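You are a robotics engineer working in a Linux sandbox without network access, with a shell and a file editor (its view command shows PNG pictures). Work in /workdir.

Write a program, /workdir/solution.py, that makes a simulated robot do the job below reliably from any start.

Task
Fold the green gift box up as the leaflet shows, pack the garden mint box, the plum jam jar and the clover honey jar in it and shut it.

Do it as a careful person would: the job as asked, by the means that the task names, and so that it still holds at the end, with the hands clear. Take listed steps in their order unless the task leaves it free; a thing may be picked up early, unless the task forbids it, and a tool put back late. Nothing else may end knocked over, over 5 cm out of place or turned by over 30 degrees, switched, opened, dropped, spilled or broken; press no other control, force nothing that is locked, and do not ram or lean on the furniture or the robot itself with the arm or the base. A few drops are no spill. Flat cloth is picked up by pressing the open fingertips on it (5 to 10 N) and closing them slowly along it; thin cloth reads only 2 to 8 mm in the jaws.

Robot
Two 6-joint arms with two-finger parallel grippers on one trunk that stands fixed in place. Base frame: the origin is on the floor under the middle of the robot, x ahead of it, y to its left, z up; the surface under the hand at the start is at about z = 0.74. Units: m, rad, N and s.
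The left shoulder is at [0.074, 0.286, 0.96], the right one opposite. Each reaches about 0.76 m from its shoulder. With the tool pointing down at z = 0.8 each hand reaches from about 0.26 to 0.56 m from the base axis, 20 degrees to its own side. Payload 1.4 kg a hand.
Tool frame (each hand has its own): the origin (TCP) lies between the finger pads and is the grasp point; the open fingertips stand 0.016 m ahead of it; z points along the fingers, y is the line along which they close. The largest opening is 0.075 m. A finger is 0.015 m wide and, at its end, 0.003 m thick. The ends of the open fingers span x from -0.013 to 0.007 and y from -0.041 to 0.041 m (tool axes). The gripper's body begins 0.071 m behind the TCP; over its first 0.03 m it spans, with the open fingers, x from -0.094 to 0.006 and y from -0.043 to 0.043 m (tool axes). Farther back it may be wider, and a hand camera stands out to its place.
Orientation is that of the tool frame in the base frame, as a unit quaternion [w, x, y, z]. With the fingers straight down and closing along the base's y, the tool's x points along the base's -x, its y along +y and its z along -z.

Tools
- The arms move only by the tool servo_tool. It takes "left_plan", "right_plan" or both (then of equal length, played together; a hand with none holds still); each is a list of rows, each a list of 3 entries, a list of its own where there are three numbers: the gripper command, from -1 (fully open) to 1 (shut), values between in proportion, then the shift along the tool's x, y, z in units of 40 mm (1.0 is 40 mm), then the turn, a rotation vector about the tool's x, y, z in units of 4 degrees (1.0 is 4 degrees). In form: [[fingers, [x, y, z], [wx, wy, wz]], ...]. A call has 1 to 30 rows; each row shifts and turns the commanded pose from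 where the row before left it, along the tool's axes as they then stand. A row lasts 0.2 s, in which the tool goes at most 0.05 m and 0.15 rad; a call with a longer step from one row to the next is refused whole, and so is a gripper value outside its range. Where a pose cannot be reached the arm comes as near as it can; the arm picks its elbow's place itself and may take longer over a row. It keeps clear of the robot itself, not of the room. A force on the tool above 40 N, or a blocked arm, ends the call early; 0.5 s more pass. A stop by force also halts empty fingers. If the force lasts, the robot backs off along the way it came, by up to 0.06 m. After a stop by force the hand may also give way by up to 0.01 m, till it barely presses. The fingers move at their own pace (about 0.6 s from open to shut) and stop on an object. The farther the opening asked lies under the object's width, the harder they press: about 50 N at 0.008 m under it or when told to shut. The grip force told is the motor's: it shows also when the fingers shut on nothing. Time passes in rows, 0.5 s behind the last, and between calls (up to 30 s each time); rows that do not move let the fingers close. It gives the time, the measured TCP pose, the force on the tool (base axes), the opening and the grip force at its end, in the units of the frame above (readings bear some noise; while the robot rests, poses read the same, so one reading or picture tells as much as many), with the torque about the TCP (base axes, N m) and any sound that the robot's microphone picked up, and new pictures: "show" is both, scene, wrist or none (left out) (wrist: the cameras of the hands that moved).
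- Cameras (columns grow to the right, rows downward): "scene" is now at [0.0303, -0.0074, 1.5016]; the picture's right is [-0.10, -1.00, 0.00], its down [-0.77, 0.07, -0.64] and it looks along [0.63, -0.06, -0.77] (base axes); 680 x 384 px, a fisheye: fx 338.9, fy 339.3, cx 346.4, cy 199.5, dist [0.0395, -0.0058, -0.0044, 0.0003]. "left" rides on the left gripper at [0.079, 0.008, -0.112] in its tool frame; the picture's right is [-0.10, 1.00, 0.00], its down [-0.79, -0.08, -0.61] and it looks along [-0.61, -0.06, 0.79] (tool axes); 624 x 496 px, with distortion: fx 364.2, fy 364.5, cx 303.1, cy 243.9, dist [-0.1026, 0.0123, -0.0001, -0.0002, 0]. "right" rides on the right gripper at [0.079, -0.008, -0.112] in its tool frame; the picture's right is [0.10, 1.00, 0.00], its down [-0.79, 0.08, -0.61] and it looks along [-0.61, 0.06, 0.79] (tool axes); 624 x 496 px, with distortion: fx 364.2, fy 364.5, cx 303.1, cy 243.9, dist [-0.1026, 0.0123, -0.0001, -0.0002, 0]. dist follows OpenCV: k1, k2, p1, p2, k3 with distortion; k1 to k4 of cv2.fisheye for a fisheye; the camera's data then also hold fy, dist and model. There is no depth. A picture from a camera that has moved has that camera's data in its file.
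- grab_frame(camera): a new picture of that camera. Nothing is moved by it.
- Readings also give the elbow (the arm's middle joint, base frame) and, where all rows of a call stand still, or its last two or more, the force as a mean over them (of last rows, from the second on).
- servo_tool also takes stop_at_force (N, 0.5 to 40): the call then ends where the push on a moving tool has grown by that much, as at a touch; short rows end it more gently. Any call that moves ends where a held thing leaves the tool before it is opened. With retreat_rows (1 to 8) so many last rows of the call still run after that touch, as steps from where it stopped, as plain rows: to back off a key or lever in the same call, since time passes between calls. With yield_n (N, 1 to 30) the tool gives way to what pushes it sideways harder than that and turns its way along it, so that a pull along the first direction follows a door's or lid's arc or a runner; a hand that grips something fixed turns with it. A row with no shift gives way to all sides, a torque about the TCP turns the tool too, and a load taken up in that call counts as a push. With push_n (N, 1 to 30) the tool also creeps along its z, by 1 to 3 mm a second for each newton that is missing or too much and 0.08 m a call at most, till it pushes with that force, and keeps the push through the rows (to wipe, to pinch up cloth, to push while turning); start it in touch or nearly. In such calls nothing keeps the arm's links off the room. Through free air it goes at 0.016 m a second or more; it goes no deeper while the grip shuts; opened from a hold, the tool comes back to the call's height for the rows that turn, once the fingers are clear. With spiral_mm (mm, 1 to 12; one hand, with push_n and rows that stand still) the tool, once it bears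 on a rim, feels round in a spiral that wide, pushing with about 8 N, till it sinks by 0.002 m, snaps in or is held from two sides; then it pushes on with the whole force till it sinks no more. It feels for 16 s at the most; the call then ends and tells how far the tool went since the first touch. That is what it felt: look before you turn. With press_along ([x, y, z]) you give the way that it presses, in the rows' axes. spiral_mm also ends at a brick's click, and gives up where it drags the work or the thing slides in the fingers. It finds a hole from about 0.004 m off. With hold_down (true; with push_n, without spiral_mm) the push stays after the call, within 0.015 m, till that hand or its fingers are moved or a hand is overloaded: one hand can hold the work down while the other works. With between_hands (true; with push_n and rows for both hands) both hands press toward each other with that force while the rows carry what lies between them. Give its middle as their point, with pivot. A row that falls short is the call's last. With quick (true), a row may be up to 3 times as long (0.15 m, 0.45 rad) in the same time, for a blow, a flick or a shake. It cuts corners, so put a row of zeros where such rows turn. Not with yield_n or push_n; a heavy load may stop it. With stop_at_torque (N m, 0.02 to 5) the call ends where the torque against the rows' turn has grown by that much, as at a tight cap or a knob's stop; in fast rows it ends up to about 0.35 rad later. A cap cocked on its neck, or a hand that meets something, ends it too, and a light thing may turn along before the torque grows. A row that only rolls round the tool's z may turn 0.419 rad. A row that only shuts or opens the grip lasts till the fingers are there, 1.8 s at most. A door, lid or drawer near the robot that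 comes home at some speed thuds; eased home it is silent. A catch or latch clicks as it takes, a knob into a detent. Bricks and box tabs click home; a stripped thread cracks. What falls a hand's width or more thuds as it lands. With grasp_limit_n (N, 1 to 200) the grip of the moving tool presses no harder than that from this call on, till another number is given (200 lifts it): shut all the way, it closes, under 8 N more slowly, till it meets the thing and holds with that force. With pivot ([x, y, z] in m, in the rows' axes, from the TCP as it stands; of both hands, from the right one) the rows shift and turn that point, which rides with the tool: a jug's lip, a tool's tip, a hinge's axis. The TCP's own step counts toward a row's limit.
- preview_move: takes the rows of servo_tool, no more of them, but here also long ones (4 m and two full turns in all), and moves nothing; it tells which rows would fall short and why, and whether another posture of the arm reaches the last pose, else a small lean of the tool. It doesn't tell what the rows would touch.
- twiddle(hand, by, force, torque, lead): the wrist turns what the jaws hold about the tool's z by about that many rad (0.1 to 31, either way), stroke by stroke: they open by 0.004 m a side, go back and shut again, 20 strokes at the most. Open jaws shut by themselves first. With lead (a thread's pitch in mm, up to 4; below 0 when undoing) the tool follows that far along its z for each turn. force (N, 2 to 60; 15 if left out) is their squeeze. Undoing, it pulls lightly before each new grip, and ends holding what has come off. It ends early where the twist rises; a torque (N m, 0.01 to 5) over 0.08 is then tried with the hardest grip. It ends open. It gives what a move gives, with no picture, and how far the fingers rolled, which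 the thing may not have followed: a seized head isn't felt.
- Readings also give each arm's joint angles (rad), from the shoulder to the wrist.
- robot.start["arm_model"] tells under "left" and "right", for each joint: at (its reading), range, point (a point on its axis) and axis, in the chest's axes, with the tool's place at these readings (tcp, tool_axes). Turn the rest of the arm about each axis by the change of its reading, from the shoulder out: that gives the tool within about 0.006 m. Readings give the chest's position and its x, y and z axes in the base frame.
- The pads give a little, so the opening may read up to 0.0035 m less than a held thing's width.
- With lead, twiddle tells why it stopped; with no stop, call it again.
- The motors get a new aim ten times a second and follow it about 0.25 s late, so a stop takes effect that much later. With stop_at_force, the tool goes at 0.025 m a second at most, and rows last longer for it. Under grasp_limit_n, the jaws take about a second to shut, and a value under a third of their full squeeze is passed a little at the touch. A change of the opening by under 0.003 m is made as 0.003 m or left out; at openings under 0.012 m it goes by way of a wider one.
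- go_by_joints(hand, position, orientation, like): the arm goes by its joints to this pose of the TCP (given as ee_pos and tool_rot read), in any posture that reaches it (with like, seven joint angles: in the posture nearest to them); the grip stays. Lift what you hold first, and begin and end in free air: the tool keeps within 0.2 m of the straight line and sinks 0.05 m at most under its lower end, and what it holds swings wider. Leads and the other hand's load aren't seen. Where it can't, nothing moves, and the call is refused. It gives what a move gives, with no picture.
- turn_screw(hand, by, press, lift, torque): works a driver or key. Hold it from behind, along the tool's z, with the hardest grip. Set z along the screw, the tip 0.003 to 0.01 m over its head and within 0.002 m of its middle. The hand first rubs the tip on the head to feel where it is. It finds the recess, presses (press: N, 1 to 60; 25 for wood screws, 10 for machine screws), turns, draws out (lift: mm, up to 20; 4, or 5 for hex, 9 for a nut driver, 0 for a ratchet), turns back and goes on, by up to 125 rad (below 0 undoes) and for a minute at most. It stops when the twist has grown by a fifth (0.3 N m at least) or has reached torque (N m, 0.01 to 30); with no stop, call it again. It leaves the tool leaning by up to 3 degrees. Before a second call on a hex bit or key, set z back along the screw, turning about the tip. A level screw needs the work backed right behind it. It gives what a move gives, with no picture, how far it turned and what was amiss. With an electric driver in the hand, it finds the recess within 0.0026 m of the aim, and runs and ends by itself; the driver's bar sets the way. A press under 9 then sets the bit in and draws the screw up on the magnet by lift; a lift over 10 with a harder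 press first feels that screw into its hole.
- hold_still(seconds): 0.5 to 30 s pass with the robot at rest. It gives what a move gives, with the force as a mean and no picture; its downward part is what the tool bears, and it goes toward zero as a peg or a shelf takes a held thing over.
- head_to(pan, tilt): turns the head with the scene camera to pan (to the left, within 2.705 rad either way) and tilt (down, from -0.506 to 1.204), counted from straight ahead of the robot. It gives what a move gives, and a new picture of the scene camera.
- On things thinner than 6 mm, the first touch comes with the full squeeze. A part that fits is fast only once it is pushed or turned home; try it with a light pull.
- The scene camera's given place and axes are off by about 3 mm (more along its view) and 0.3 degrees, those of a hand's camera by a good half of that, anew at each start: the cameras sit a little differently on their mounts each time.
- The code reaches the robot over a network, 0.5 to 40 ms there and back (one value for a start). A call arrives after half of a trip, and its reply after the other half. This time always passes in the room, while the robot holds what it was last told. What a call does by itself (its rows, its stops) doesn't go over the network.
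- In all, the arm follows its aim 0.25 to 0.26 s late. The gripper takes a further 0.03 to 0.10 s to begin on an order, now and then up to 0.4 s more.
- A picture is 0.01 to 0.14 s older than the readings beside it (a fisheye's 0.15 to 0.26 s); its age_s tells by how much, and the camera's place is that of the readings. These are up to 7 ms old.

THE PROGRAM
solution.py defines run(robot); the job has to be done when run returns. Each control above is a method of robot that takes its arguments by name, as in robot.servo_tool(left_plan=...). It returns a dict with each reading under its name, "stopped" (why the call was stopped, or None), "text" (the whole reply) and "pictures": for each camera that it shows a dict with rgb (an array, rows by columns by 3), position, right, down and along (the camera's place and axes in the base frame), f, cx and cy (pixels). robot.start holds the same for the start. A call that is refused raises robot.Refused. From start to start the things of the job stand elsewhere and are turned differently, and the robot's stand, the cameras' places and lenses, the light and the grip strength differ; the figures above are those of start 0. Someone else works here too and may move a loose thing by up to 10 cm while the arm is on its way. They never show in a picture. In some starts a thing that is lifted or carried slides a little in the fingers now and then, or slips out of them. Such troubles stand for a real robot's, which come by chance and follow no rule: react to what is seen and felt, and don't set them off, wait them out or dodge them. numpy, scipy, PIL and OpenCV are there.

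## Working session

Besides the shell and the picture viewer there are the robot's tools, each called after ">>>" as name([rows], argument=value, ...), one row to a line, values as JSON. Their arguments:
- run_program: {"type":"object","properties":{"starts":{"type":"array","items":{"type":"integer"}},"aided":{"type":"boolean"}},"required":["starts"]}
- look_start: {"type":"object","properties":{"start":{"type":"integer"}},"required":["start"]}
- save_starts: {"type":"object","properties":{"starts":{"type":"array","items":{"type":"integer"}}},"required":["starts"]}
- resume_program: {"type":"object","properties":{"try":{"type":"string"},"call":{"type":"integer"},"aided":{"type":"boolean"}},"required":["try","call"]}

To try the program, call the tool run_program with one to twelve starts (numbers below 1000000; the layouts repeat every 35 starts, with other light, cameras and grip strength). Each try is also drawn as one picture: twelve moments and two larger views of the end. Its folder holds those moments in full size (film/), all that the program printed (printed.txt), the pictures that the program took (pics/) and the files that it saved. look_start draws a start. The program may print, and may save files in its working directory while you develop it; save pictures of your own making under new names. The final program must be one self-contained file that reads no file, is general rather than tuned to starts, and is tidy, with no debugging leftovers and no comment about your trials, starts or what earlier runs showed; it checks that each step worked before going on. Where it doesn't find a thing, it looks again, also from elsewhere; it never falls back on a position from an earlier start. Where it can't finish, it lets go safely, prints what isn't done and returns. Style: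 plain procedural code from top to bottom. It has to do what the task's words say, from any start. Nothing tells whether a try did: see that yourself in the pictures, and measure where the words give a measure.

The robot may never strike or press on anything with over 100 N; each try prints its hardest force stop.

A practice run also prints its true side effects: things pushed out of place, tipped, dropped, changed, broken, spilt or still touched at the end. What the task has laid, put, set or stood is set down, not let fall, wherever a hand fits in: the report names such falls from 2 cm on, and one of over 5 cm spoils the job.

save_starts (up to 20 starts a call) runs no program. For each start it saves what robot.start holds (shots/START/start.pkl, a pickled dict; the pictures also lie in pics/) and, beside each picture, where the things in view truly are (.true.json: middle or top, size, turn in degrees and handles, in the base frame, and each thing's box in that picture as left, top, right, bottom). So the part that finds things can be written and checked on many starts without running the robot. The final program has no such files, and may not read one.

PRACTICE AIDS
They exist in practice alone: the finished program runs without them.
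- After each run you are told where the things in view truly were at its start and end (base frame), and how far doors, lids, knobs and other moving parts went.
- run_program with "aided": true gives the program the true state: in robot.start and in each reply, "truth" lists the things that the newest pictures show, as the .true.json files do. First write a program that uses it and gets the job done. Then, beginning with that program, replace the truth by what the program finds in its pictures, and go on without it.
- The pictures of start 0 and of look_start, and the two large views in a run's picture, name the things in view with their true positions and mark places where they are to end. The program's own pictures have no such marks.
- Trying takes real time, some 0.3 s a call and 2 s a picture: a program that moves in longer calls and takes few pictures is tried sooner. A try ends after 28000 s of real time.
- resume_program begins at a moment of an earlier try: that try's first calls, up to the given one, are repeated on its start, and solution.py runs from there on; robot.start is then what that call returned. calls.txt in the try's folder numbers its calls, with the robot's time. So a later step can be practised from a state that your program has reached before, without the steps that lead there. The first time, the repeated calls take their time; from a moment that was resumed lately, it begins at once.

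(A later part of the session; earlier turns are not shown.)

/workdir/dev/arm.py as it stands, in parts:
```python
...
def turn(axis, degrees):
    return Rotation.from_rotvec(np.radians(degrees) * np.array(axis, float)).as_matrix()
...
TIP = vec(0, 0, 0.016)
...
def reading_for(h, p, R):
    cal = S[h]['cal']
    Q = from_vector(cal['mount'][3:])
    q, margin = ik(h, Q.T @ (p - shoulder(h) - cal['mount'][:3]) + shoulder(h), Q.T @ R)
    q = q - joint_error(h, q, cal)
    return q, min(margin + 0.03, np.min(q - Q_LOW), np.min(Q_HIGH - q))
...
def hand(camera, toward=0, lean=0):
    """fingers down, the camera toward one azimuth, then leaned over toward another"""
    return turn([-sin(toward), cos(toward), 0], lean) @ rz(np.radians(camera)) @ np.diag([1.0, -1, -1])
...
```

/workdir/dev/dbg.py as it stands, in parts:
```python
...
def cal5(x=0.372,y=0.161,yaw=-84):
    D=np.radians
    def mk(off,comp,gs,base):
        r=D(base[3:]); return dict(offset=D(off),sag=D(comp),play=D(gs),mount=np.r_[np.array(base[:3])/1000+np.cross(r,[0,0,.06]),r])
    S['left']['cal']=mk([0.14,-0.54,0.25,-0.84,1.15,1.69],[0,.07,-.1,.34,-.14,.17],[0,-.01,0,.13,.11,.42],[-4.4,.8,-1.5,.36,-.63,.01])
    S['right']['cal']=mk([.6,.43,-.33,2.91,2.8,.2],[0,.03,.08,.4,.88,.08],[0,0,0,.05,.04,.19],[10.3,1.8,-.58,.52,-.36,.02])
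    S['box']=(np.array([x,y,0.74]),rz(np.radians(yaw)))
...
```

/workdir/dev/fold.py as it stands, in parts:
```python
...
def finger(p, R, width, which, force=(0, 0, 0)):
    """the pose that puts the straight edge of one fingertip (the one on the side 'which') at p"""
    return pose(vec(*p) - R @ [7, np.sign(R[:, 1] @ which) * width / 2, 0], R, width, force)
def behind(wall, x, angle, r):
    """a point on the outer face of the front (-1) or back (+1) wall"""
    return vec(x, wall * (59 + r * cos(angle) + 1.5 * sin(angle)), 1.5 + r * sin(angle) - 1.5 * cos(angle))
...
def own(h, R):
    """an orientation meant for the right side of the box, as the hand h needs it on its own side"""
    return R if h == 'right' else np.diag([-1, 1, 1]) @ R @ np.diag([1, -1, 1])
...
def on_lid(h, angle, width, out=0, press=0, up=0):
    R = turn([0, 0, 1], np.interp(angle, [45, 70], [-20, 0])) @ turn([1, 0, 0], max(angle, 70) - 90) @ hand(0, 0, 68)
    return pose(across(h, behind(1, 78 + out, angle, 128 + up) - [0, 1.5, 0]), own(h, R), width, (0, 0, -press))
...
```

```bash
cd /workdir/dev && cat fold.py
```

```text
# ---------------------------------------------------------------- folding
def pinch(h, crease, out, length, R, tilt, inside=7, strokes=1):
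    o = vec(cos(out), sin(out), 0)
    start = min(75, length + inside + 7)
    def key(d, angle, z=3, gap=start, width=start, press=0):
        T = turn([-o[1], o[0], 0], -angle)
        return pose(vec(*crease, z) - o * d + T @ (o * gap / 2 + [0, 0, 7 * max(0, -R[2, 0])]), T @ R, width, (0, 0, -press))
    travel(h, key(inside, -3, 70))
    raised = 0
    for stroke in range(strokes):
        move(h, [key(inside, -3, 14)])
        settle(h); where(h,'hover')
        move(h, [key(inside, -3, press=18)], speed=30); where(h,'press')
        d = start / 2 - (local(tip(h)[0]) - vec(*crease, 0)) @ o
        move(h, [key(d, -3, gap=length * cos(raised) + d, width=0, press=18)], rest=5, grasp_limit_n=14); where(h,'squeeze')
        gap = S[h]['width'] + 2
        move(h, [key(d, a, gap=gap - 2 * sin(a), width=0, press=18) for a in np.linspace(2, tilt, 10)], speed=60, rest=2, grasp_limit_n=9); where(h,'tilt')
        move(h, [key(d, a, gap=gap, width=0, press=18) for a in np.linspace(tilt, tilt * 0.6, 4)], speed=80, rest=0)
        move(h, [key(d, tilt * 0.6, gap=start, width=start, press=8)], rest=2, grasp_limit_n=200)
        move(h, [key(d, tilt * 0.4, 15), key(d, 0, 20)])
        raised = 0.66 * (raised + tilt) - 12
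    move(h, [key(d, 0, 90)])
def hold(h, p, R, press=25):
    travel(h, pose(vec(*p, 100) - R[:, 2] * [40, 40, 0], R, 0))
    move(h, [pose((*p, 16), R)])
    settle(h, 2.5)
    move(h, [pose((*p, 4), R, 0, (0, 0, -press))], speed=30); where(h,'hold')
def let_go(h, height=90):
    p, R, w, F = S[h]['aim']
    move(h, [(p, R, w, F * 0), (p + [0, 0, 0.02], R, w, F * 0), (p + [0, 0, height / 1000] - R[:, 2] * [0.05, 0.05, 0], R, w, F * 0)])
def finger(p, R, width, which, force=(0, 0, 0)):
    """the pose that puts the straight edge of one fingertip (the one on the side 'which') at p"""
    return pose(vec(*p) - R @ [7, np.sign(R[:, 1] @ which) * width / 2, 0], R, width, force)
def behind(wall, x, angle, r):
    """a point on the outer face of the front (-1) or back (+1) wall"""
    return vec(x, wall * (59 + r * cos(angle) + 1.5 * sin(angle)), 1.5 + r * sin(angle) - 1.5 * cos(angle))
def spring(wall, angle, r):
    """the push that the crease of that wall takes"""
    return vec(0, -wall * sin(angle), cos(angle)) * (100 + 1.6 * angle) / r
def under_lid(angle, r, toward, lean, roll=0, width=75, x=-68, push=1):
    R = hand(toward + 90, toward, lean) @ turn([0, 0, 1], roll)
    return finger(behind(1, x, angle, r), R, width, [0, 0, -1], spring(1, angle, r) * push)
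def raise_lid():
    travel('left', under_lid(30, 130, 205, 65, x=-175, push=0))
    move('left', [under_lid(4, 117, 205, 65, x=-160, push=0)])
    settle('left'); where('left','hover')
    move('left', [under_lid(4, 117, 205, 65, x=-110, push=0), under_lid(5, 117, 203, 66, push=0.5)], speed=60, rest=0)
    move('left', [under_lid(*k) for k in ((15, 110, 200, 74), (30, 82, 195, 76, 8), (50, 76, 192, 78, 20), (75, 76, 190, 78, 35), (95, 76, 186, 78, 45))], speed=70); truth()
    wait(8)
    move('left', [under_lid(60, 76, 192, 78, 20, push=0), under_lid(34, 80, 196, 74, 5, push=0), under_lid(34, 80, 203, 70, 5, x=-175, push=0)])
def overfold_back(top):
    move('left', [under_lid(26, 84, 195, 65, width=0, x=-160, push=0)], rest=2)
    move('left', [under_lid(26, 84, 190, 66, width=0, push=0)] + [under_lid(*k, width=0) for k in
         ((50, 76, 180, 70), (80, 74, 175, 65), (110, 74, 170, 58), (125, 72, 170, 55), (top, 72, 170, 50))], speed=80)
    settle('left', 2, 3); where('left'); truth(('scene','right'))
    wait(10)
    move('left', [under_lid(*k, width=0, push=0) for k in ((115, 74, 170, 56), (90, 74, 175, 62), (65, 74, 180, 68))] + [under_lid(65, 74, 190, 60, width=0, x=-170, push=0)])
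def on_front(angle, r, width, lean, force=(0, 0, 0), shift=(0, 0, 0)):
    return finger(behind(-1, 14, angle, r) + shift, turn([1, 0, 0], lean) @ hand(180, 180, 43), width, [0, -1, 0], force)
def brace(h, force):
    p, R, w, F = S[h]['aim']
    move(h, [(p, R, w, S['box'][1] @ vec(*force))], rest=0)
def overfold_front(top):
    travel('left', pose((-170, -60, 130), hand(200, 200, 30), 75))
    travel('left', on_front(21, 62.6, 75, 4, shift=(0, -7, 60)))
    move('left', [on_front(21, 62.6, 75, 4, shift=(0, -7, -17))]); settle('left')
    brace('right', (0, -3, -30))
    move('left', [on_front(21, 62.6, 75, 4, (0, 4, 0), (0, 0, -17))], speed=40)
    move('left', [on_front(a, 62.6, 75, lean, (0, 3.5, 1.5), (0, 0, -d)) for a, lean, d in ((35, 6, 17), (50, 9, 16), (65, 13, 14))], speed=50)
    move('left', [on_front(85, 62.6, 60, 17, (0, 4, 1), (0, 0, -10))], speed=50); where('left','80')
    move('left', [on_front(a, 54, 45, lean, spring(-1, a, 54)) for a, lean in ((100, 22), (120, 26), (135, 28), (top, 28))], speed=70)
    settle('left', 2, 3); where('left'); truth(('scene','right'))
    wait(10)
    brace('right', (0, 0, -25))
    move('left', [on_front(a, 50, 50, lean) for a, lean in ((120, 26), (95, 20), (70, 12))] + [on_front(70, 50, 50, 10, shift=(0, 0, 50))])
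def own(h, R):
    """an orientation meant for the right side of the box, as the hand h needs it on its own side"""
    return R if h == 'right' else np.diag([-1, 1, 1]) @ R @ np.diag([1, -1, 1])
def across(h, v):
    return vec(*v) * [-SIDE[h], 1, 1]
def on_wall(h, angle, r, width, press=0):
    return pose(across(h, behind(-1, 58, angle, r) + [0, 1.5, 0]), own(h, turn([1, 0, 0], 90 - angle) @ hand(0, 0, 32)), width, (0, 0, -press))
def grip_front(h, angle=85):
    travel(h, on_wall(h, angle, 110, 40))
    move(h, [on_wall(h, angle, 38, 36)])
    settle(h)
    move(h, [on_wall(h, angle, 38, 0)], rest=5, grasp_limit_n=25)
    move(h, [on_wall(h, angle, 38, 0, 14)]); where(h, 'grip')
def on_lid(h, angle, width, out=0, press=0, up=0):
    R = turn([0, 0, 1], np.interp(angle, [45, 70], [-20, 0])) @ turn([1, 0, 0], max(angle, 70) - 90) @ hand(0, 0, 68)
    return pose(across(h, behind(1, 78 + out, angle, 128 + up) - [0, 1.5, 0]), own(h, R), width, (0, 0, -press))
def grip_lid(h, angle):
    travel(h, on_lid(h, angle + 10, 75, 90, up=20))
    move(h, [on_lid(h, angle, 75, 75, up=-10), on_lid(h, angle, 75, 8, up=-10)])
    move(h, [on_lid(h, 62, 40, 4, up=-5), on_lid(h, 76, 16)], speed=80)
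    settle(h); truth()
    move(h, [on_lid(h, 76, 0)], rest=5, grasp_limit_n=25); where(h, 'lid')
def release_lid(h):
    p, R, w, F = S[h]['aim']
    move(h, [(p, R, 60, F * 0)], rest=3, grasp_limit_n=200)
    move(h, [(p + S['box'][1] @ across(h, (0.1, 0, 0)), R, 60, F * 0)])
def release(h, height=80):
    p, R, w, F = S[h]['aim']
    move(h, [(p, R, w, F * 0)], rest=0)
    move(h, [(p, R, 30, F * 0)], rest=2, grasp_limit_n=200)
    move(h, [(p + [0, 0, height / 1000], R, 30, F * 0)])
def on_ear(h, wall, angle, r=42, push=1, gap=0, lift=0):
    along, normal = vec(cos(angle), -wall * sin(angle), 0), vec(sin(angle), wall * cos(angle), 0)
    p = vec(94.9, 0, 24 + lift) + along * r + normal * (6 + gap)
    p = turn([wall, 0, 0], -5 if wall < 0 else -3) @ p + [0, wall * 59, 1.5]
    if wall < 0:
        R = hand(-12, -8, 40)
    else:
        R = hand(np.interp(angle, [20, 115], [-104, -112]), np.interp(angle, [20, 70, 115, 142], [5, -20, -40, -55]), np.interp(angle, [20, 70], [45, 52]))
    force = -normal * 100 / r
    return pose(across(h, p), own(h, R), 0, across(h, force * push))
def fold_ear(h, wall, top):
    if wall < 0:
        travel(h, on_ear(h, wall, 0, 45, 0, 28, 60))
        move(h, [on_ear(h, wall, 0, 42, 0, 24)], rest=0)
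    else:
        travel(h, on_ear(h, wall, 0, 80, 0, -20, 25))
        move(h, [on_ear(h, wall, 0, 72, 0, 16), on_ear(h, wall, 0, 42, 0, 16)]); settle(h, 2.5)
    move(h, [on_ear(h, wall, a) for a in np.linspace(0, top, 10)], speed=70)
    settle(h, 2.5, 2); where(h); truth(('scene', h))
    wait(4)
    move(h, [on_ear(h, wall, a, push=0) for a in (105, 85, 65)] + [on_ear(h, wall, 55, 50, 0, 25, 25)])
def on_inner(h, outer, inner, r=45):
    """a point on the outside of a side's inner wall, and the direction into it"""
    top = max(0, min(inner / 2, inner - 22))
    R, t = folded({'right outer': outer, 'right top': top, 'right inner': inner - top})['right inner']
    return R @ [168.2 + r, 20, 0] + t, R[:, 2]
def side_key(h, p, lean, width, force=(0, 0, 0), pitch=30):
    R = turn([0, 1, 0], lean) @ hand(-90, -90, pitch)
    return finger(across(h, p), own(h, R), width, across(h, [-1, 0, 0]), across(h, force))
def roll_side(h, lid=True):
    other = 'left' if h == 'right' else 'right'
    edge = on_inner(h, 0, 22, 60.3)[0]
    travel(h, side_key(h, edge + [14, 0, 70], 32, 0))
    move(h, [side_key(h, edge + [14, 0, -17], 32, 0)]); settle(h); where(h, 'down')
    keys = [side_key(h, on_inner(h, o, i, 60.3)[0] + [2, 0, -18], 32, 0, (-4, 0, 0)) for o, i in ((0, 22), (1, 40), (4, 55), (14, 66))]
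    move(h, keys, speed=50); where(h, 'ride'); truth(('scene', h))
    for group in (((30, 70, 32, 20, 38), (50, 72, 32, 72, 46)), ((72, 76, 30, 72, 48), (90, 86, 24, 60, 48)), ((90, 110, 14, 54, 48), (90, 130, 6, 42, 49), (90, 150, 0, 30, 50))):
        keys = []
        for outer, inner, lean, width, pitch in group:
            p, n = on_inner(h, outer, inner, 43)
            keys.append(side_key(h, p - 3 * n, lean, width, 3.3 * n if outer < 90 else (-1, 0, -3.3), pitch))
        move(h, keys, speed=50, grasp_limit_n=15); where(h, 'roll'); truth(('scene', h))
        if inner == 86 and lid:
            move(other, [on_lid(other, 92, 0, press=4)], speed=60); settle(other); where(other); truth()
def grip_side(h, y=-12):
    travel(h, side_key(h, (75, y, 110), 0, 40, pitch=30))
    move(h, [side_key(h, (76, y, 32), 0, 38, pitch=30)]); settle(h)
    move(h, [side_key(h, (95, y, 32), 0, 0, pitch=30)], rest=5, grasp_limit_n=30)
    move(h, [side_key(h, (95, y, 32), 0, 0, (0, 0, -12), pitch=30)]); where(h, 'side')
def latch(h):
    S[h]['contact'] = vec(.007, 0, -.083)
    move(h, [side_key(h, (86, 24, 26), 0, 18, pitch=50)], speed=30, grasp_limit_n=25); where(h, 'in'); truth()
    if np.linalg.norm(tip(h)[0] - S[h]['aim'][0]) > 0.012:
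        raise RuntimeError('side not down')
    for _ in range(3):
        move(h, [side_key(h, (95, 24, 19), 0, 0, (0, 0, -30), pitch=50)], speed=30, rest=5); where(h, 'squeeze'); truth()
        move(h, [side_key(h, (86, 24, 19), 0, 18, (0, 0, -30), pitch=50)], speed=30, rest=4); where(h, 'open')
        heard = 'click' in S['reply']['text']; truth()
        if heard:
            break
    move(h, [side_key(h, (86, 24, 28), 0, 18, pitch=50)], speed=30, rest=2)
    S[h]['contact'] = np.zeros(3)
def on_flat_ear(side, angle, r, width, press=0):
    R = turn([0, side, 0], 90 - angle) @ hand(-90, -90, 41)
    return pose(vec(side * (94.9 + r * cos(angle)), 97, 1.5 + r * sin(angle)), R, width, (0, 0, -press))
def flip_ear(side, top):
    h = 'left'
    travel(h, on_flat_ear(side, 60, 100, 40))
    move(h, [on_flat_ear(side, 52, 65, 40)]); settle(h); where(h, 'down')
    move(h, [on_flat_ear(side, 52, 28, 30)], speed=60); where(h, 'under')
    move(h, [on_flat_ear(side, 52, 28, 0)], rest=5, grasp_limit_n=30); where(h, 'grip')
    move(h, [on_flat_ear(side, a, 28, 0, 7) for a in np.linspace(56, top, 8)], speed=90); where(h, 'over')
    wait(5)
    move(h, [on_flat_ear(side, a, 28, 0, 5) for a in (120, 92)], speed=120)
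    move(h, [on_flat_ear(side, 90, 30, 30)], rest=2, grasp_limit_n=200)
    move(h, [on_flat_ear(side, 90, 100, 30)])
```

```bash
cd /workdir/dev && cat vis.py dbg.py mk e32.py e30.py
```

```text
# ---------------------------------------------------------------- the box (mm: x right, y toward the lid)
CARD = 3.0
def mirrored(half):
    return half + [(-x, y) for x, y in half[::-1]]
# name: parent, a point of the crease, azimuth in which the panel lies from it, outline in the flat blank
PANELS = {'base': (None, (0, 0), 0, mirrored([(98.3, -59), (98.3, 59)])),
          'front': ('base', (0, -59), -90, mirrored([(10, -121.6), (94.9, -121.6), (94.9, -59)])),
          'back': ('base', (0, 59), 90, mirrored([(94.9, 59), (94.9, 122)])),
          'lid': ('back', (0, 122), 90, mirrored([(87.1, 122), (87.1, 236.4)])),
          'tuck': ('lid', (0, 236.4), 90, mirrored([(82.5, 236.4), (81.6, 277), (75.3, 287), (64, 292.7)]))}
for side, s in SIDE.items():
    EAR = [(94.9, 63), (146, 64), (149.4, 68), (149.4, 103.7), (125, 117.3), (94.9, 120.7)]
    for name, parent, crease, outline in (
            ('front ear', 'front', 94.9, [(x, -y) for x, y in EAR]),
            ('back ear', 'back', 94.9, EAR),
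            ('outer', 'base', 98.3, [(98.3, -61.5), (161.3, -61.5), (161.3, 61.5), (98.3, 61.5)]),
            ('top', side + ' outer', 161.3, [(161.3, -56.4), (168.2, -56.4), (168.2, 56.4), (161.3, 56.4)]),
            ('inner', side + ' top', 168.2, [(168.2, -56.4), (228.5, -53), (228.5, 53), (168.2, 56.4)]),
            ('wing', 'lid', 87.1, [(87.1, 123.4), (105.7, 131), (118.3, 141.5), (131.7, 158.5), (140.5, 174), (140.4, 210.5), (87.1, 230)])):
        PANELS[side + ' ' + name] = (parent, (-s * crease, 0), 90 + 90 * s, [(-s * x, y) for x, y in outline])

def folded(angles):
    """for each panel the turn and shift that take it from the flat blank to its place"""
    placed = {'base': (np.eye(3), np.zeros(3))}
    for name, (parent, crease, out, _) in PANELS.items():
        if parent:
            R, t = placed[parent]
            F, c = turn([sin(out), -cos(out), 0], angles.get(name, 0)), vec(*crease, CARD / 2)
            placed[name] = R @ F, t + R @ (c - F @ c)
    return placed

# ======== development only
import pickle, sys, traceback, re
np.set_printoptions(suppress=True,linewidth=200)
class Log:
    def __init__(s, robot):
        s.r = robot; s.start = robot.start; s.Refused = robot.Refused; s.log = []; s.n = 0
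        s.keep('start', {}, robot.start)
    def keep(s, name, kw, r):
        d = {k: v for k, v in r.items() if k != 'pictures'}
        d['pictures'] = {c: {k: (v if k != 'rgb' else cv2.imencode('.jpg', v[:, :, ::-1], [1, 97])[1]) for k, v in p.items()} for c, p in (r.get('pictures') or {}).items()}
        s.log.append((s.n, name, kw, d))
    def __getattr__(s, name):
        def f(**kw):
            s.n += 1
            r = getattr(s.r, name)(**kw)
            s.keep(name, kw, r)
            for l in r.get('text','').split('\n'):
                if 'lick' in l or 'ound' in l or 'thud' in l: print('SOUND #%d'%s.n,l[:200])
            return r
        return f
QUIET=('hover','press','down','under','rest')
def where(h,t=''):
    if t in QUIET: return
    p,R=tip(h); Q=S['box'][1]
    print(t,h[0],local(p).round(1),'aim',local(S[h]['aim'][0]).round(),'F',(S[h]['force']@Q).round(),'w',round(S[h]['width'],1),S[h]['grip'])
DEC=1
SHORT={'front wall':'F','back wall':'B','lid':'lid','tuck flap':'tuck'}
def truth(cams=('scene',),t='',set_box=False):
    th={}
    for c in cams:
        r=S['robot'].grab_frame(camera=c)
        for x in r.get('truth',[]): th[x['name'].replace('green gift box','').strip()]=x
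    a={SHORT.get(k,''.join(w[0] for w in k.split())):round(v['now'],DEC) for k,v in th.items() if 'now' in v}
    b=th.get('')
    print('  T',t,'#%d'%S['robot'].n,b and (b['centre'],b['yaw'],b['tilt']),' '.join('%s=%g'%kv for kv in sorted(a.items())))
    if set_box and b: S['box']=(np.array([*b['centre'][:2],0.74]),rz(np.radians(b['yaw'])))
    return a
def expect(**a):
    A=S.setdefault('expect',{})
    for k,v in a.items():
        k=k.replace('_',' ')
        for n in ([k] if k in PANELS else [n for n in PANELS if n.endswith(k)]): A[n]=v
def cal5(x=0.372,y=0.161,yaw=-84):
    D=np.radians
    def mk(off,comp,gs,base):
        r=D(base[3:]); return dict(offset=D(off),sag=D(comp),play=D(gs),mount=np.r_[np.array(base[:3])/1000+np.cross(r,[0,0,.06]),r])
    S['left']['cal']=mk([0.14,-0.54,0.25,-0.84,1.15,1.69],[0,.07,-.1,.34,-.14,.17],[0,-.01,0,.13,.11,.42],[-4.4,.8,-1.5,.36,-.63,.01])
    S['right']['cal']=mk([.6,.43,-.33,2.91,2.8,.2],[0,.03,.08,.4,.88,.08],[0,0,0,.05,.04,.19],[10.3,1.8,-.58,.52,-.36,.02])
    S['box']=(np.array([x,y,0.74]),rz(np.radians(yaw)))
def jump(h,key):
    p,R,w,F=key; q=target(h,p,R); p2,R2=fk(h,q); k=Rotation.from_matrix(R2).as_quat()
    read(S['robot'].go_by_joints(hand=h,position=p2.tolist(),orientation=[k[3],k[0],k[1],k[2]]))
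    w=(75 if S[h]['width']>30 else 0) if w is None else w
    S[h].update(command=q,target=q,aim=(p,R,w,F),opening=w)
def mark(name):
    """keep the state for a resume after this call"""
    S.setdefault('marks',{})[name]=pickle.dumps({k:v for k,v in S.items() if k not in('robot','reply','marks')})
    print('MARK',name,S['robot'].n)
def run(robot):
    robot=Log(robot)
    begin(robot)
    if 'RESUME' in globals():
        S.update(pickle.loads(RESUME))
    old=sys.stdout; sys.stdout=open('out.txt','w')
    try: main(robot)
    except Exception: traceback.print_exc(file=sys.stdout); traceback.print_exc(file=old)
    finally:
        pickle.dump(robot.log,open('log.pkl','wb')); pickle.dump(S.get('marks',{}),open('marks.pkl','wb')); sys.stdout.close(); sys.stdout=old
#!/usr/bin/env python3
# mk exp.py [RUN MARK]
import sys,os,glob,pickle,re
os.chdir('/workdir/dev')
src=''.join(open(f).read() for f in ['arm.py','vis.py','fold.py','dbg.py',sys.argv[1]] if os.path.exists(f))
if len(sys.argv)>2:
    run=sorted(glob.glob('/workdir/runs/'+sys.argv[2]+'*'))[-1]
    n=int(re.findall(r'MARK %s (\d+)'%sys.argv[3],open(run+'/out.txt').read())[-1])
    n+=int(open(run+'/calls.txt').read().strip().split('\n')[-1].split()[0])-pickle.load(open(run+'/log.pkl','rb'))[-1][0]
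    src+='\nRESUME=%r\n'%(pickle.load(open(run+'/marks.pkl','rb'))[sys.argv[3]])
    print('resume',os.path.basename(run),n)
open('/workdir/solution.py','w').write(src); compile(src,'s','exec')
os.system('python3 chk.py')
def main(robot):
    hold('right',(52,2),hand(0,-10,26))
    raise_lid(); a=truth(set_box=True); B=a.get('B',45); expect(back=B)
    travel('left',pose((-190,20,130),own('left',hand(0,-20,45)),0))
    hold('left',(-52,2),own('left',hand(0,-10,26)))
    let_go('right',110)
    travel('right',pose((190,20,150),hand(0,-20,50),75))
    mark('b')
    grip_lid('right',B); move('right',[on_lid('right',76,0,press=6)]); truth(set_box=True); expect(back=76)
    let_go('left',110)
    travel('left',pose((-200,0,130),hand(-90,-90,30),0))
    p,R,w,F=S['right']['aim']; move('right',[(p+[0.03,0.045,0],R,w,F)],speed=50); settle('right'); truth(set_box=True)
    mark('h')
    roll_side('left'); expect(back=88)
    mark('q')
    latch('left')
    mark('l')
def main(robot):
    cal5()
    jump('right',pose((400,-60,200),hand(-60,-30,20),0)); jump('left',pose((-40,-70,120),hand(-90),75)); wait(.5)
    pinch('left',(168.2,0),0,60.3,hand(-90,-90,6),55,5); truth(t='rel',set_box=True)
    pinch('left',(-35,-59),-90,62.6,hand(180),48,5); truth(t='rel',set_box=True)
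    pinch('left',(-168.2,0),180,60.3,hand(-90),55,5); truth(t='rel',set_box=True)
    pinch('left',(-87.1,190),180,53.4,hand(-90,-90,22),50,5); truth(t='rel',set_box=True)
    expect(front=21,inner=22,left_wing=16)
    for side in (-1,1):
        pinch('left',(side*94.9,86),90-90*side,54.5,hand(-90,-90,10),58,5,2); truth(t='rel',set_box=True)
        flip_ear(side,148); truth(set_box=True)
    expect(back_ear=86)
    mark('p')
    travel('left',pose((-170,-40,130),hand(200,200,30),75))
    hold("right",(82,16),hand(0,-20,39))
    overfold_front(145); truth(('scene','left'),set_box=True); expect(front=83)
    mark('f')
    grip_front('left')
    let_go('right'); truth(set_box=True)
    fold_ear('right',-1,142); truth(set_box=True); expect(right_front_ear=82)
    grip_front('right'); release('left'); truth(set_box=True)
    fold_ear('left',-1,142); truth(set_box=True); expect(left_front_ear=80)
    release('right'); truth(set_box=True)
    mark('g')
    hold('right',(15,10),hand(0,-20,33))
    raise_lid(); truth(set_box=True); expect(back=55)
    let_go('right')
    a=truth(set_box=True)
    mark('b')
    travel('right',pose((230,0,170),hand(0,0,40),75))
    grip_lid('right',a.get('B',50)); move('right',[on_lid('right',76,0,press=6)]); truth(set_box=True); expect(back=76)
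    p,R,w,F=S['right']['aim']; move('right',[(p+[0.045,0,0],R,w,F)],speed=50); settle('right'); truth(set_box=True)
    mark('h')
    roll_side('left'); expect(back=88)
    mark('q')
    latch('left')
    mark('l')
```

```bash
cd /workdir/dev && cat chk.py geo.py e28.py e31.py pr sh.py
```

```text
# dry run of an experiment against an ideal robot
import sys,numpy as np
src=open('/workdir/solution.py').read(); G={}; exec(src,G)
import pickle,geo
S=G['S']; hits={}; last={}
def note(k,d):
    fr=sys._getframe(); names=[]
    while fr:
        if fr.f_code.co_filename=='<string>' and fr.f_code.co_name not in('f','plan','move','send','run','target','settle','move_both'): names.append('%s:%d'%(fr.f_code.co_name,fr.f_lineno) if not names else fr.f_code.co_name)
        fr=fr.f_back
    w='<'.join(names[:2]); h=hits.setdefault(w,{}); h[k]=min(h.get(k,999),d)
def parts(h,q):
    p,R=G['true_pose'](h,q); Q=S['box'][1]; geo.S.update(box=S['box']); geo.S[h]['cal']=S[h]['cal']
    return geo.place(G['local'](p+R@G['TIP']),Q.T@R,S[h]['opening'],h)
def check(h,q):
    if 'box' not in S: return
    P=last[h]=parts(h,q); o='left' if h=='right' else 'right'
    fr=sys._getframe(); tr=False
    while fr: tr|=fr.f_code.co_name=='travel'; fr=fr.f_back
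    for k,X in P.items():
        if k[0]!='f' or tr:
            if X[:,2].min()<8: note(h[0]+'.'+k+'/table',X[:,2].min())
            for n,d in geo.panel_dist(X[::2],S.get('expect',{})).items():
                if d<10: note(h[0]+'.'+k+'/'+n,d)
        W=S['box'][0]+X@S['box'][1].T/1000
        if k!='arm' and W[np.abs(W[:,1])<.45,0].min(initial=1)<0.185: note(h[0]+'.'+k+'/BODY',W[:,0].min()*1000)
    if o in last:
        d=geo.cKDTree(np.vstack(list(P.values()))[::3]).query(np.vstack(list(last[o].values()))[::3])[0].min()
        if d<22: note('hands',d)
st=G['steps']; cnt=[0]
def steps(h,q0,q1,w):
    r=st(h,q0,q1,w); cnt[0]+=1
    if len(r)>2:
        for q,_ in r: check(h,q)
    elif cnt[0]%2: check(h,S[h]['target'])
    return r
G['steps']=steps
class Fake:
    Refused=Exception
    def __init__(s,st):
        s.start=dict(pickle.load(open(f'/workdir/shots/{st}/start.pkl','rb'))); s.start['pictures']={}; s.d=dict(s.start); s.t=0
    def put(s,h,q):
        k=-G['SIDE'][h]; s.d[h+'_joint angles']=[k*q[0],q[1],0,q[2],q[3],k*q[4]+np.pi/2,k*q[5]]; check(h,q)
    def go_by_joints(s,hand,position,orientation):
        o=orientation; q,m=G['ik'](hand,np.array(position),G['Rotation'].from_quat([*o[1:],o[0]]).as_matrix()); s.put(hand,q); s.t+=1.2
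        return dict(s.d)
    def servo_tool(s,**k):
        for h in('left','right'):
            if h+'_plan' in k: s.put(h,S[h]['target']); n=len(k[h+'_plan']); s.d[h+'_width']=max(S[h]['opening'],0)/1000 or (0.062 if k.get('grasp_limit_n',200)<50 else 0)
        s.t+=n*.2+.5
        return dict(s.d)
    def __getattr__(s,n): return lambda **k:dict(s.d)
r=Fake(5); G['run'](r); print('sim time',round(r.t))
for w,h in hits.items(): print(w,', '.join('%s %.0f'%kv for kv in h.items()))
L=[l for l in open('out.txt') if 'UNREACH' in l or 'Error' in l or 'File' in l]
print(''.join(L[::max(1,len(L)//8)]),end='')
# offline clearance checks and drawings
import numpy as np, cv2
from scipy.spatial import cKDTree
exec(''.join(open('/workdir/dev/'+f).read() for f in ('arm.py','vis.py','fold.py','dbg.py')))
def boxpts(x0,x1,y0,y1,z0,z1,s=8):
    g=np.stack(np.meshgrid(*[np.linspace(a,b,int(abs(b-a)/s)+2) for a,b in((x0,x1),(y0,y1),(z0,z1))]),-1).reshape(-1,3); return g
import functools
def gripper(w): return gripper_(int(round(max(w,0)/4)*4))
@functools.cache
def gripper_(w):
    P={}
    for k,s in(('f+',1),('f-',-1)):
        L=[]
        for z in np.r_[np.arange(16,-20,-2.),np.arange(-20,-61,-4)]:
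            xl=np.interp(-z,[-16,0,22,37,50],[-4,-18,-40,-60,-92]); th=3+(16-z)*.34
            for x in np.linspace(xl,7,int((7-xl)/3)+2):
                t=th*np.interp(x,[xl,max(xl+.1,-10)],[0.4,1]) if xl<-12 else th
                L+=[(x,s*(w/2+u),z) for u in(0,t/2,t)]
        P[k]=np.array(L)
    P['plate']=np.vstack([boxpts(-94,7,-43,43,-80,-60),boxpts(-80,0,-w/2-27,w/2+27,-68,-58,12)])
    a=np.linspace(0,6.28,20); P['wrist']=np.array([(-44+30*np.cos(t),30*np.sin(t),z) for t in a for z in np.arange(-80,-200,-10)])
    P['cam']=np.vstack([boxpts(70,95,-18,18,-135,-100),np.linspace((0,0,-160),(80,0,-125),12)])
    for k in P: P[k]=P[k]-[0,0,16]
    return P
def place(p,R,w,h=None):
    G={k:v@R.T+np.array(p,float) for k,v in gripper(w).items()}
    if h:
        pw,Rw,_,_=pose(p,R); q,m=reading_for(h,pw-Rw@TIP,Rw); J,A,_=frames(h,q); J=local(J)
        L=[]
        A=A@S['box'][1]
        for a,b,r in((J[3],J[4],33),(J[2],J[3],33),(J[4]-A[4]*35,J[4]-A[4]*100,33)):
            d=(b-a)/np.linalg.norm(b-a); u=np.cross(d,[.3,.5,.8]);u/=np.linalg.norm(u); v=np.cross(d,u)
            L+=[a+(b-a)*t+r*(np.cos(f)*u+np.sin(f)*v) for t in np.linspace(0,1,14) for f in np.linspace(0,6,10)]
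        G['arm']=np.array(L[:280]); G['motor']=np.array(L[280:])
    return G
def margin(h,p,R):
    pw,Rw,_,_=pose(p,R); q,m=reading_for(h,pw-Rw@TIP,Rw); return round(float(m),2),q.round(2)
def panel_dist(P,angles):
    out={}
    for n,(R,t) in folded(angles).items():
        Q=(P-t)@R; poly=np.array(PANELS[n][3],float); a=poly;b=np.roll(poly,-1,0); d=b-a
        s=np.clip(((Q[:,None,:2]-a)*d).sum(2)/(d*d).sum(1),0,1); e=np.linalg.norm(Q[:,None,:2]-a-s[...,None]*d,axis=2).min(1)
        cr=d[:,0]*(Q[:,None,1]-a[:,1])-d[:,1]*(Q[:,None,0]-a[:,0]); ins=(cr>=0).all(1)|(cr<=0).all(1)
        out[n]=np.hypot(np.where(ins,0,e),np.maximum(np.abs(Q[:,2]-1.5)-1.5,0)).min()
    return out
def clear(G,angles,other=None,lim=12):
    s=[]
    for k,P in G.items():
        if P[:,2].min()<lim and k[0]!='f': s.append('%s/table %.0f'%(k,P[:,2].min()))
        s+=['%s/%s %.0f'%(k,n,d) for n,d in panel_dist(P,angles).items() if d<lim]
        if other:
            for k2,P2 in other.items():
                d=cKDTree(P).query(P2)[0].min()
                if d<30: s.append('%s~%s %.0f'%(k,k2,d))
    return ', '.join(s)
def draw(scenes,views=((-90,0),(180,0),(-90,90)),k=0.9,c=(0,30,70),size=(370,300)):
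    rows=[]
    for angles,Gs in scenes:
        ims=[]
        for az,el in views:
            f=vec(cos(az)*cos(el),sin(az)*cos(el),sin(el)); r=vec(-sin(az),cos(az),0); u=np.cross(f,r)
            im=np.full((size[1],size[0],3),255,np.uint8); pr=lambda P:np.int32(np.c_[(P-c)@r*k+size[0]/2,size[1]/2-(P-c)@u*k])
            for G,col in zip(Gs,((200,80,0),(0,0,220))):
                for n,P in G.items():
                    if n not in('cam','arm'): cv2.polylines(im,[cv2.convexHull(pr(P))],1,col)
                    else:
                        for x,y in pr(P): cv2.circle(im,(int(x),int(y)),0,col)
            for n,(R,t) in folded(angles).items():
                cv2.polylines(im,[pr(np.c_[np.array(PANELS[n][3],float),np.full(len(PANELS[n][3]),1.5)]@R.T+t)],1,(0,130,0),1,cv2.LINE_AA)
            ims.append(im)
        rows.append(np.hstack(ims))
    cv2.imwrite('/workdir/dev/t.png',np.vstack(rows))
S.update(left={},right={}); cal5()
def main(robot):
    expect(front=87,back=87,left_outer=90,left_top=90,left_inner=90,left_back_ear=90,front_ear=88,right_top=0,right_inner=22,left_wing=17,right_wing=-6)
    travel('right',pose((230,-20,170),hand(0,0,40),0))
    robot.head_to(pan=0.1,tilt=1.0); truth(set_box=True)
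    grip_side('left'); truth(set_box=True)
    mark('a')
    fold_ear('right',1,142); truth(set_box=True); expect(right_back_ear=80)
    mark('e')
    roll_side('right',False)
    mark('q')
    latch('right')
    move('right',[side_key('right',(80,0,90),0,30,pitch=40)],grasp_limit_n=200); truth(set_box=True)
    mark('r')
def main(robot):
    cal5(); jump('right',pose((400,-60,200),hand(-60,-30,20),0)); jump('left',pose((-120,90,90),hand(-90,-90,10),75)); truth(set_box=True)
    expect(front=21,inner=22,left_wing=16)
    for side in (-1,1):
        pinch('left',(side*94.9,86),90-90*side,54.5,hand(-90,-90,10),58,5,2); truth(t='rel',set_box=True)
        flip_ear(side,148); truth(set_box=True)
    expect(back_ear=86)
    mark('p')
    travel('left',pose((-170,-40,130),hand(200,200,30),75))
    hold("right",(82,16),hand(0,-20,39))
    overfold_front(145); truth(('scene','left'),set_box=True); expect(front=83)
    mark('f')
    grip_front('left')
    let_go('right'); truth(set_box=True)
    fold_ear('right',-1,142); truth(set_box=True); expect(right_front_ear=82)
    grip_front('right'); release('left'); truth(set_box=True)
    fold_ear('left',-1,142); truth(set_box=True); expect(left_front_ear=80)
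    release('right'); truth(set_box=True)
    mark('g')
    hold('right',(15,10),hand(0,-20,33))
    raise_lid(); truth(set_box=True); expect(back=55)
    let_go('right')
    a=truth(set_box=True)
    mark('b')
    travel('right',pose((230,0,170),hand(0,0,40),75))
    grip_lid('right',a.get('B',50)); move('right',[on_lid('right',76,0,press=6)]); truth(set_box=True); expect(back=76)
    p,R,w,F=S['right']['aim']; move('right',[(p+[0.045,0,0],R,w,F)],speed=50); settle('right'); truth(set_box=True)
    mark('h')
    roll_side('left'); expect(back=88)
    mark('q')
    latch('left')
    mark('l')
#!/bin/sh
for d in $(ls -d /workdir/runs/$1*); do echo "== $d"; grep -v '^\.\.\.\.' $d/out.txt | sed -E 's/ [A-Za-z]+=-?0(\.[0-9])?\b//g; s/  */ /g; s/\[ /[/g; s/ \]/]/g' | cut -c1-${W:-220}; done
import sys,glob,cv2,numpy as np,os,re
# usage: sh.py run cam cols scale [first last]
run=sorted(glob.glob('/workdir/runs/'+sys.argv[1]+'*'))[-1]
cams=sys.argv[2].split(','); n=int(sys.argv[3]); k=float(sys.argv[4])
fs=sorted([f for f in glob.glob(run+'/pics/*.png') if any(f.endswith(c+'.png') for c in cams)],key=lambda f:int(os.path.basename(f).split('_')[0]))
num=lambda f:int(os.path.basename(f).split('_')[0])
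if len(sys.argv)>5:
    if ',' in sys.argv[5]: fs=[f for f in fs if str(num(f)) in sys.argv[5].split(',')]
    else: fs=[f for f in fs if int(sys.argv[5])<=num(f)<=int(sys.argv[6])]
ims=[]
for f in fs:
    im=cv2.imread(f)
    if 'scene' in f:
        x,y,w=[int(v) for v in os.environ.get('CROP','160,90,370').split(',')]
        im=cv2.resize(im[y:y+int(w*496/624),x:x+w],(624,496),interpolation=cv2.INTER_CUBIC)
    else: im=im[::-1,::-1]
    im=cv2.resize((255*(im/255.)**0.75).astype(np.uint8),None,fx=k,fy=k,interpolation=cv2.INTER_AREA if k<1 else cv2.INTER_CUBIC)
    cv2.putText(im,os.path.basename(f)[:-4],(4,16),0,0.55,(0,255,255),1); ims.append(im)
while len(ims)%n: ims.append(ims[0]*0)
cv2.imwrite('/workdir/dev/t.jpg',np.vstack([np.hstack(ims[i:i+n]) for i in range(0,len(ims),n)]))
```

View /workdir/start0/pics/000_scene.png

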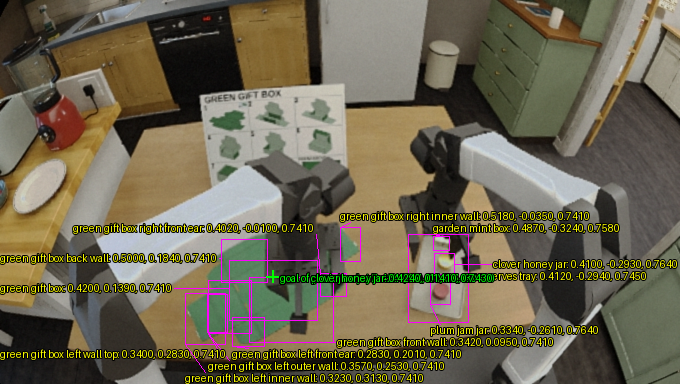

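```bash
cd /workdir/dev && cat > g9.py <<'E'
from geo import *
def R_of(toward,lean,roll): return own('left',hand(toward+90,toward,lean)@turn([0,0,1],roll))
for box in ((0.38,0.2,-90),(0.386,0.121,-85),(0.38,0.2,-100),(0.38,0.15,-95)):
    cal5(*box); print(box)
    for ang,r in ((4,117),(15,110),(30,100),(50,110),(76,128)):
        p=behind(1,68,ang,r); out=[]
        for toward in (190,205,220):
          for lean in (65,76):
            ok=[]
            for roll in (0,15,30,45,60,75,90):
                R=R_of(toward,lean,roll); k=finger(p,R,75 if ang<60 else 20,[0,0,-1]); q,m=reading_for('right',k[0]-k[1]@TIP,k[1])
                ok.append('%d'%min(9,max(0,m*20+0.99)) if m>0 else '.')
            out.append('%d/%d:%s'%(toward,lean,''.join(ok)))
        print(ang,' '.join(out))
    k=on_lid('right',76,0); print(reading_for('right',k[0]-k[1]@TIP,k[1]))
E
python3 g9.py
```

```text
(0.38, 0.2, -90)
4 190/65:7999999 190/76:9999999 205/65:9999999 205/76:9999999 220/65:9999999 220/76:9999999
15 190/65:9999999 190/76:9999999 205/65:9999999 205/76:9999999 220/65:9999999 220/76:9999999
30 190/65:9999999 190/76:9999999 205/65:9999999 205/76:9999999 220/65:9999999 220/76:9999999
50 190/65:9999999 190/76:9999999 205/65:9999999 205/76:9999999 220/65:9999999 220/76:9999999
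76 190/65:9999999 190/76:9999999 205/65:9999999 205/76:9999999 220/65:9999999 220/76:9999999
(array([ 0.55073377,  0.86411969,  1.39487723, -0.02844933, -1.03537804, -0.37445234]), np.float64(0.49962196129755054))
(0.386, 0.121, -85)
4 190/65:5999999 190/76:9999999 205/65:9999999 205/76:9999999 220/65:9999999 220/76:9999999
15 190/65:9999999 190/76:9999999 205/65:9999999 205/76:9999999 220/65:9999999 220/76:9999999
30 190/65:9999999 190/76:9999999 205/65:9999999 205/76:9999999 220/65:9999999 220/76:9999999
50 190/65:9999999 190/76:9999999 205/65:9999999 205/76:9999999 220/65:9999999 220/76:9999999
76 190/65:9999999 190/76:9999999 205/65:9999999 205/76:9999999 220/65:9999999 220/76:9999999
(array([ 0.4062372 ,  0.87246419,  1.31283318,  0.36898162, -1.18542351, -0.74106987]), np.float64(0.34957649350877373))
(0.38, 0.2, -100)
4 190/65:9999999 190/76:9999999 205/65:9999999 205/76:9999999 220/65:9999999 220/76:9999999
15 190/65:9999999 190/76:9999999 205/65:9999999 205/76:9999999 220/65:9999999 220/76:9999999
30 190/65:9999999 190/76:9999999 205/65:9999999 205/76:9999999 220/65:9999999 220/76:9999999
50 190/65:9999999 190/76:9999999 205/65:9999999 205/76:9999999 220/65:9999999 220/76:9999999
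76 190/65:9999999 190/76:9999999 205/65:9999999 205/76:9999999 220/65:9999999 220/76:9999999
(array([ 0.56842032,  0.71168255,  1.72187653, -0.35210951, -0.88043735, -0.18663804]), np.float64(0.6545626497001069))
(0.38, 0.15, -95)
4 190/65:9999999 190/76:9999999 205/65:9999999 205/76:9999999 220/65:9999999 220/76:9999988
15 190/65:9999999 190/76:9999999 205/65:9999999 205/76:9999999 220/65:9999999 220/76:9999998
30 190/65:9999999 190/76:9999999 205/65:9999999 205/76:9999999 220/65:9999999 220/76:9999998
50 190/65:9999999 190/76:9999999 205/65:9999999 205/76:9999999 220/65:9999999 220/76:9999999
76 190/65:9999999 190/76:9999999 205/65:9999999 205/76:9999999 220/65:9999999 220/76:8999999
(array([ 0.46472127,  0.70333881,  1.69398511, -0.16637249, -1.03386127, -0.37411512]), np.float64(0.5011387339294171))
```

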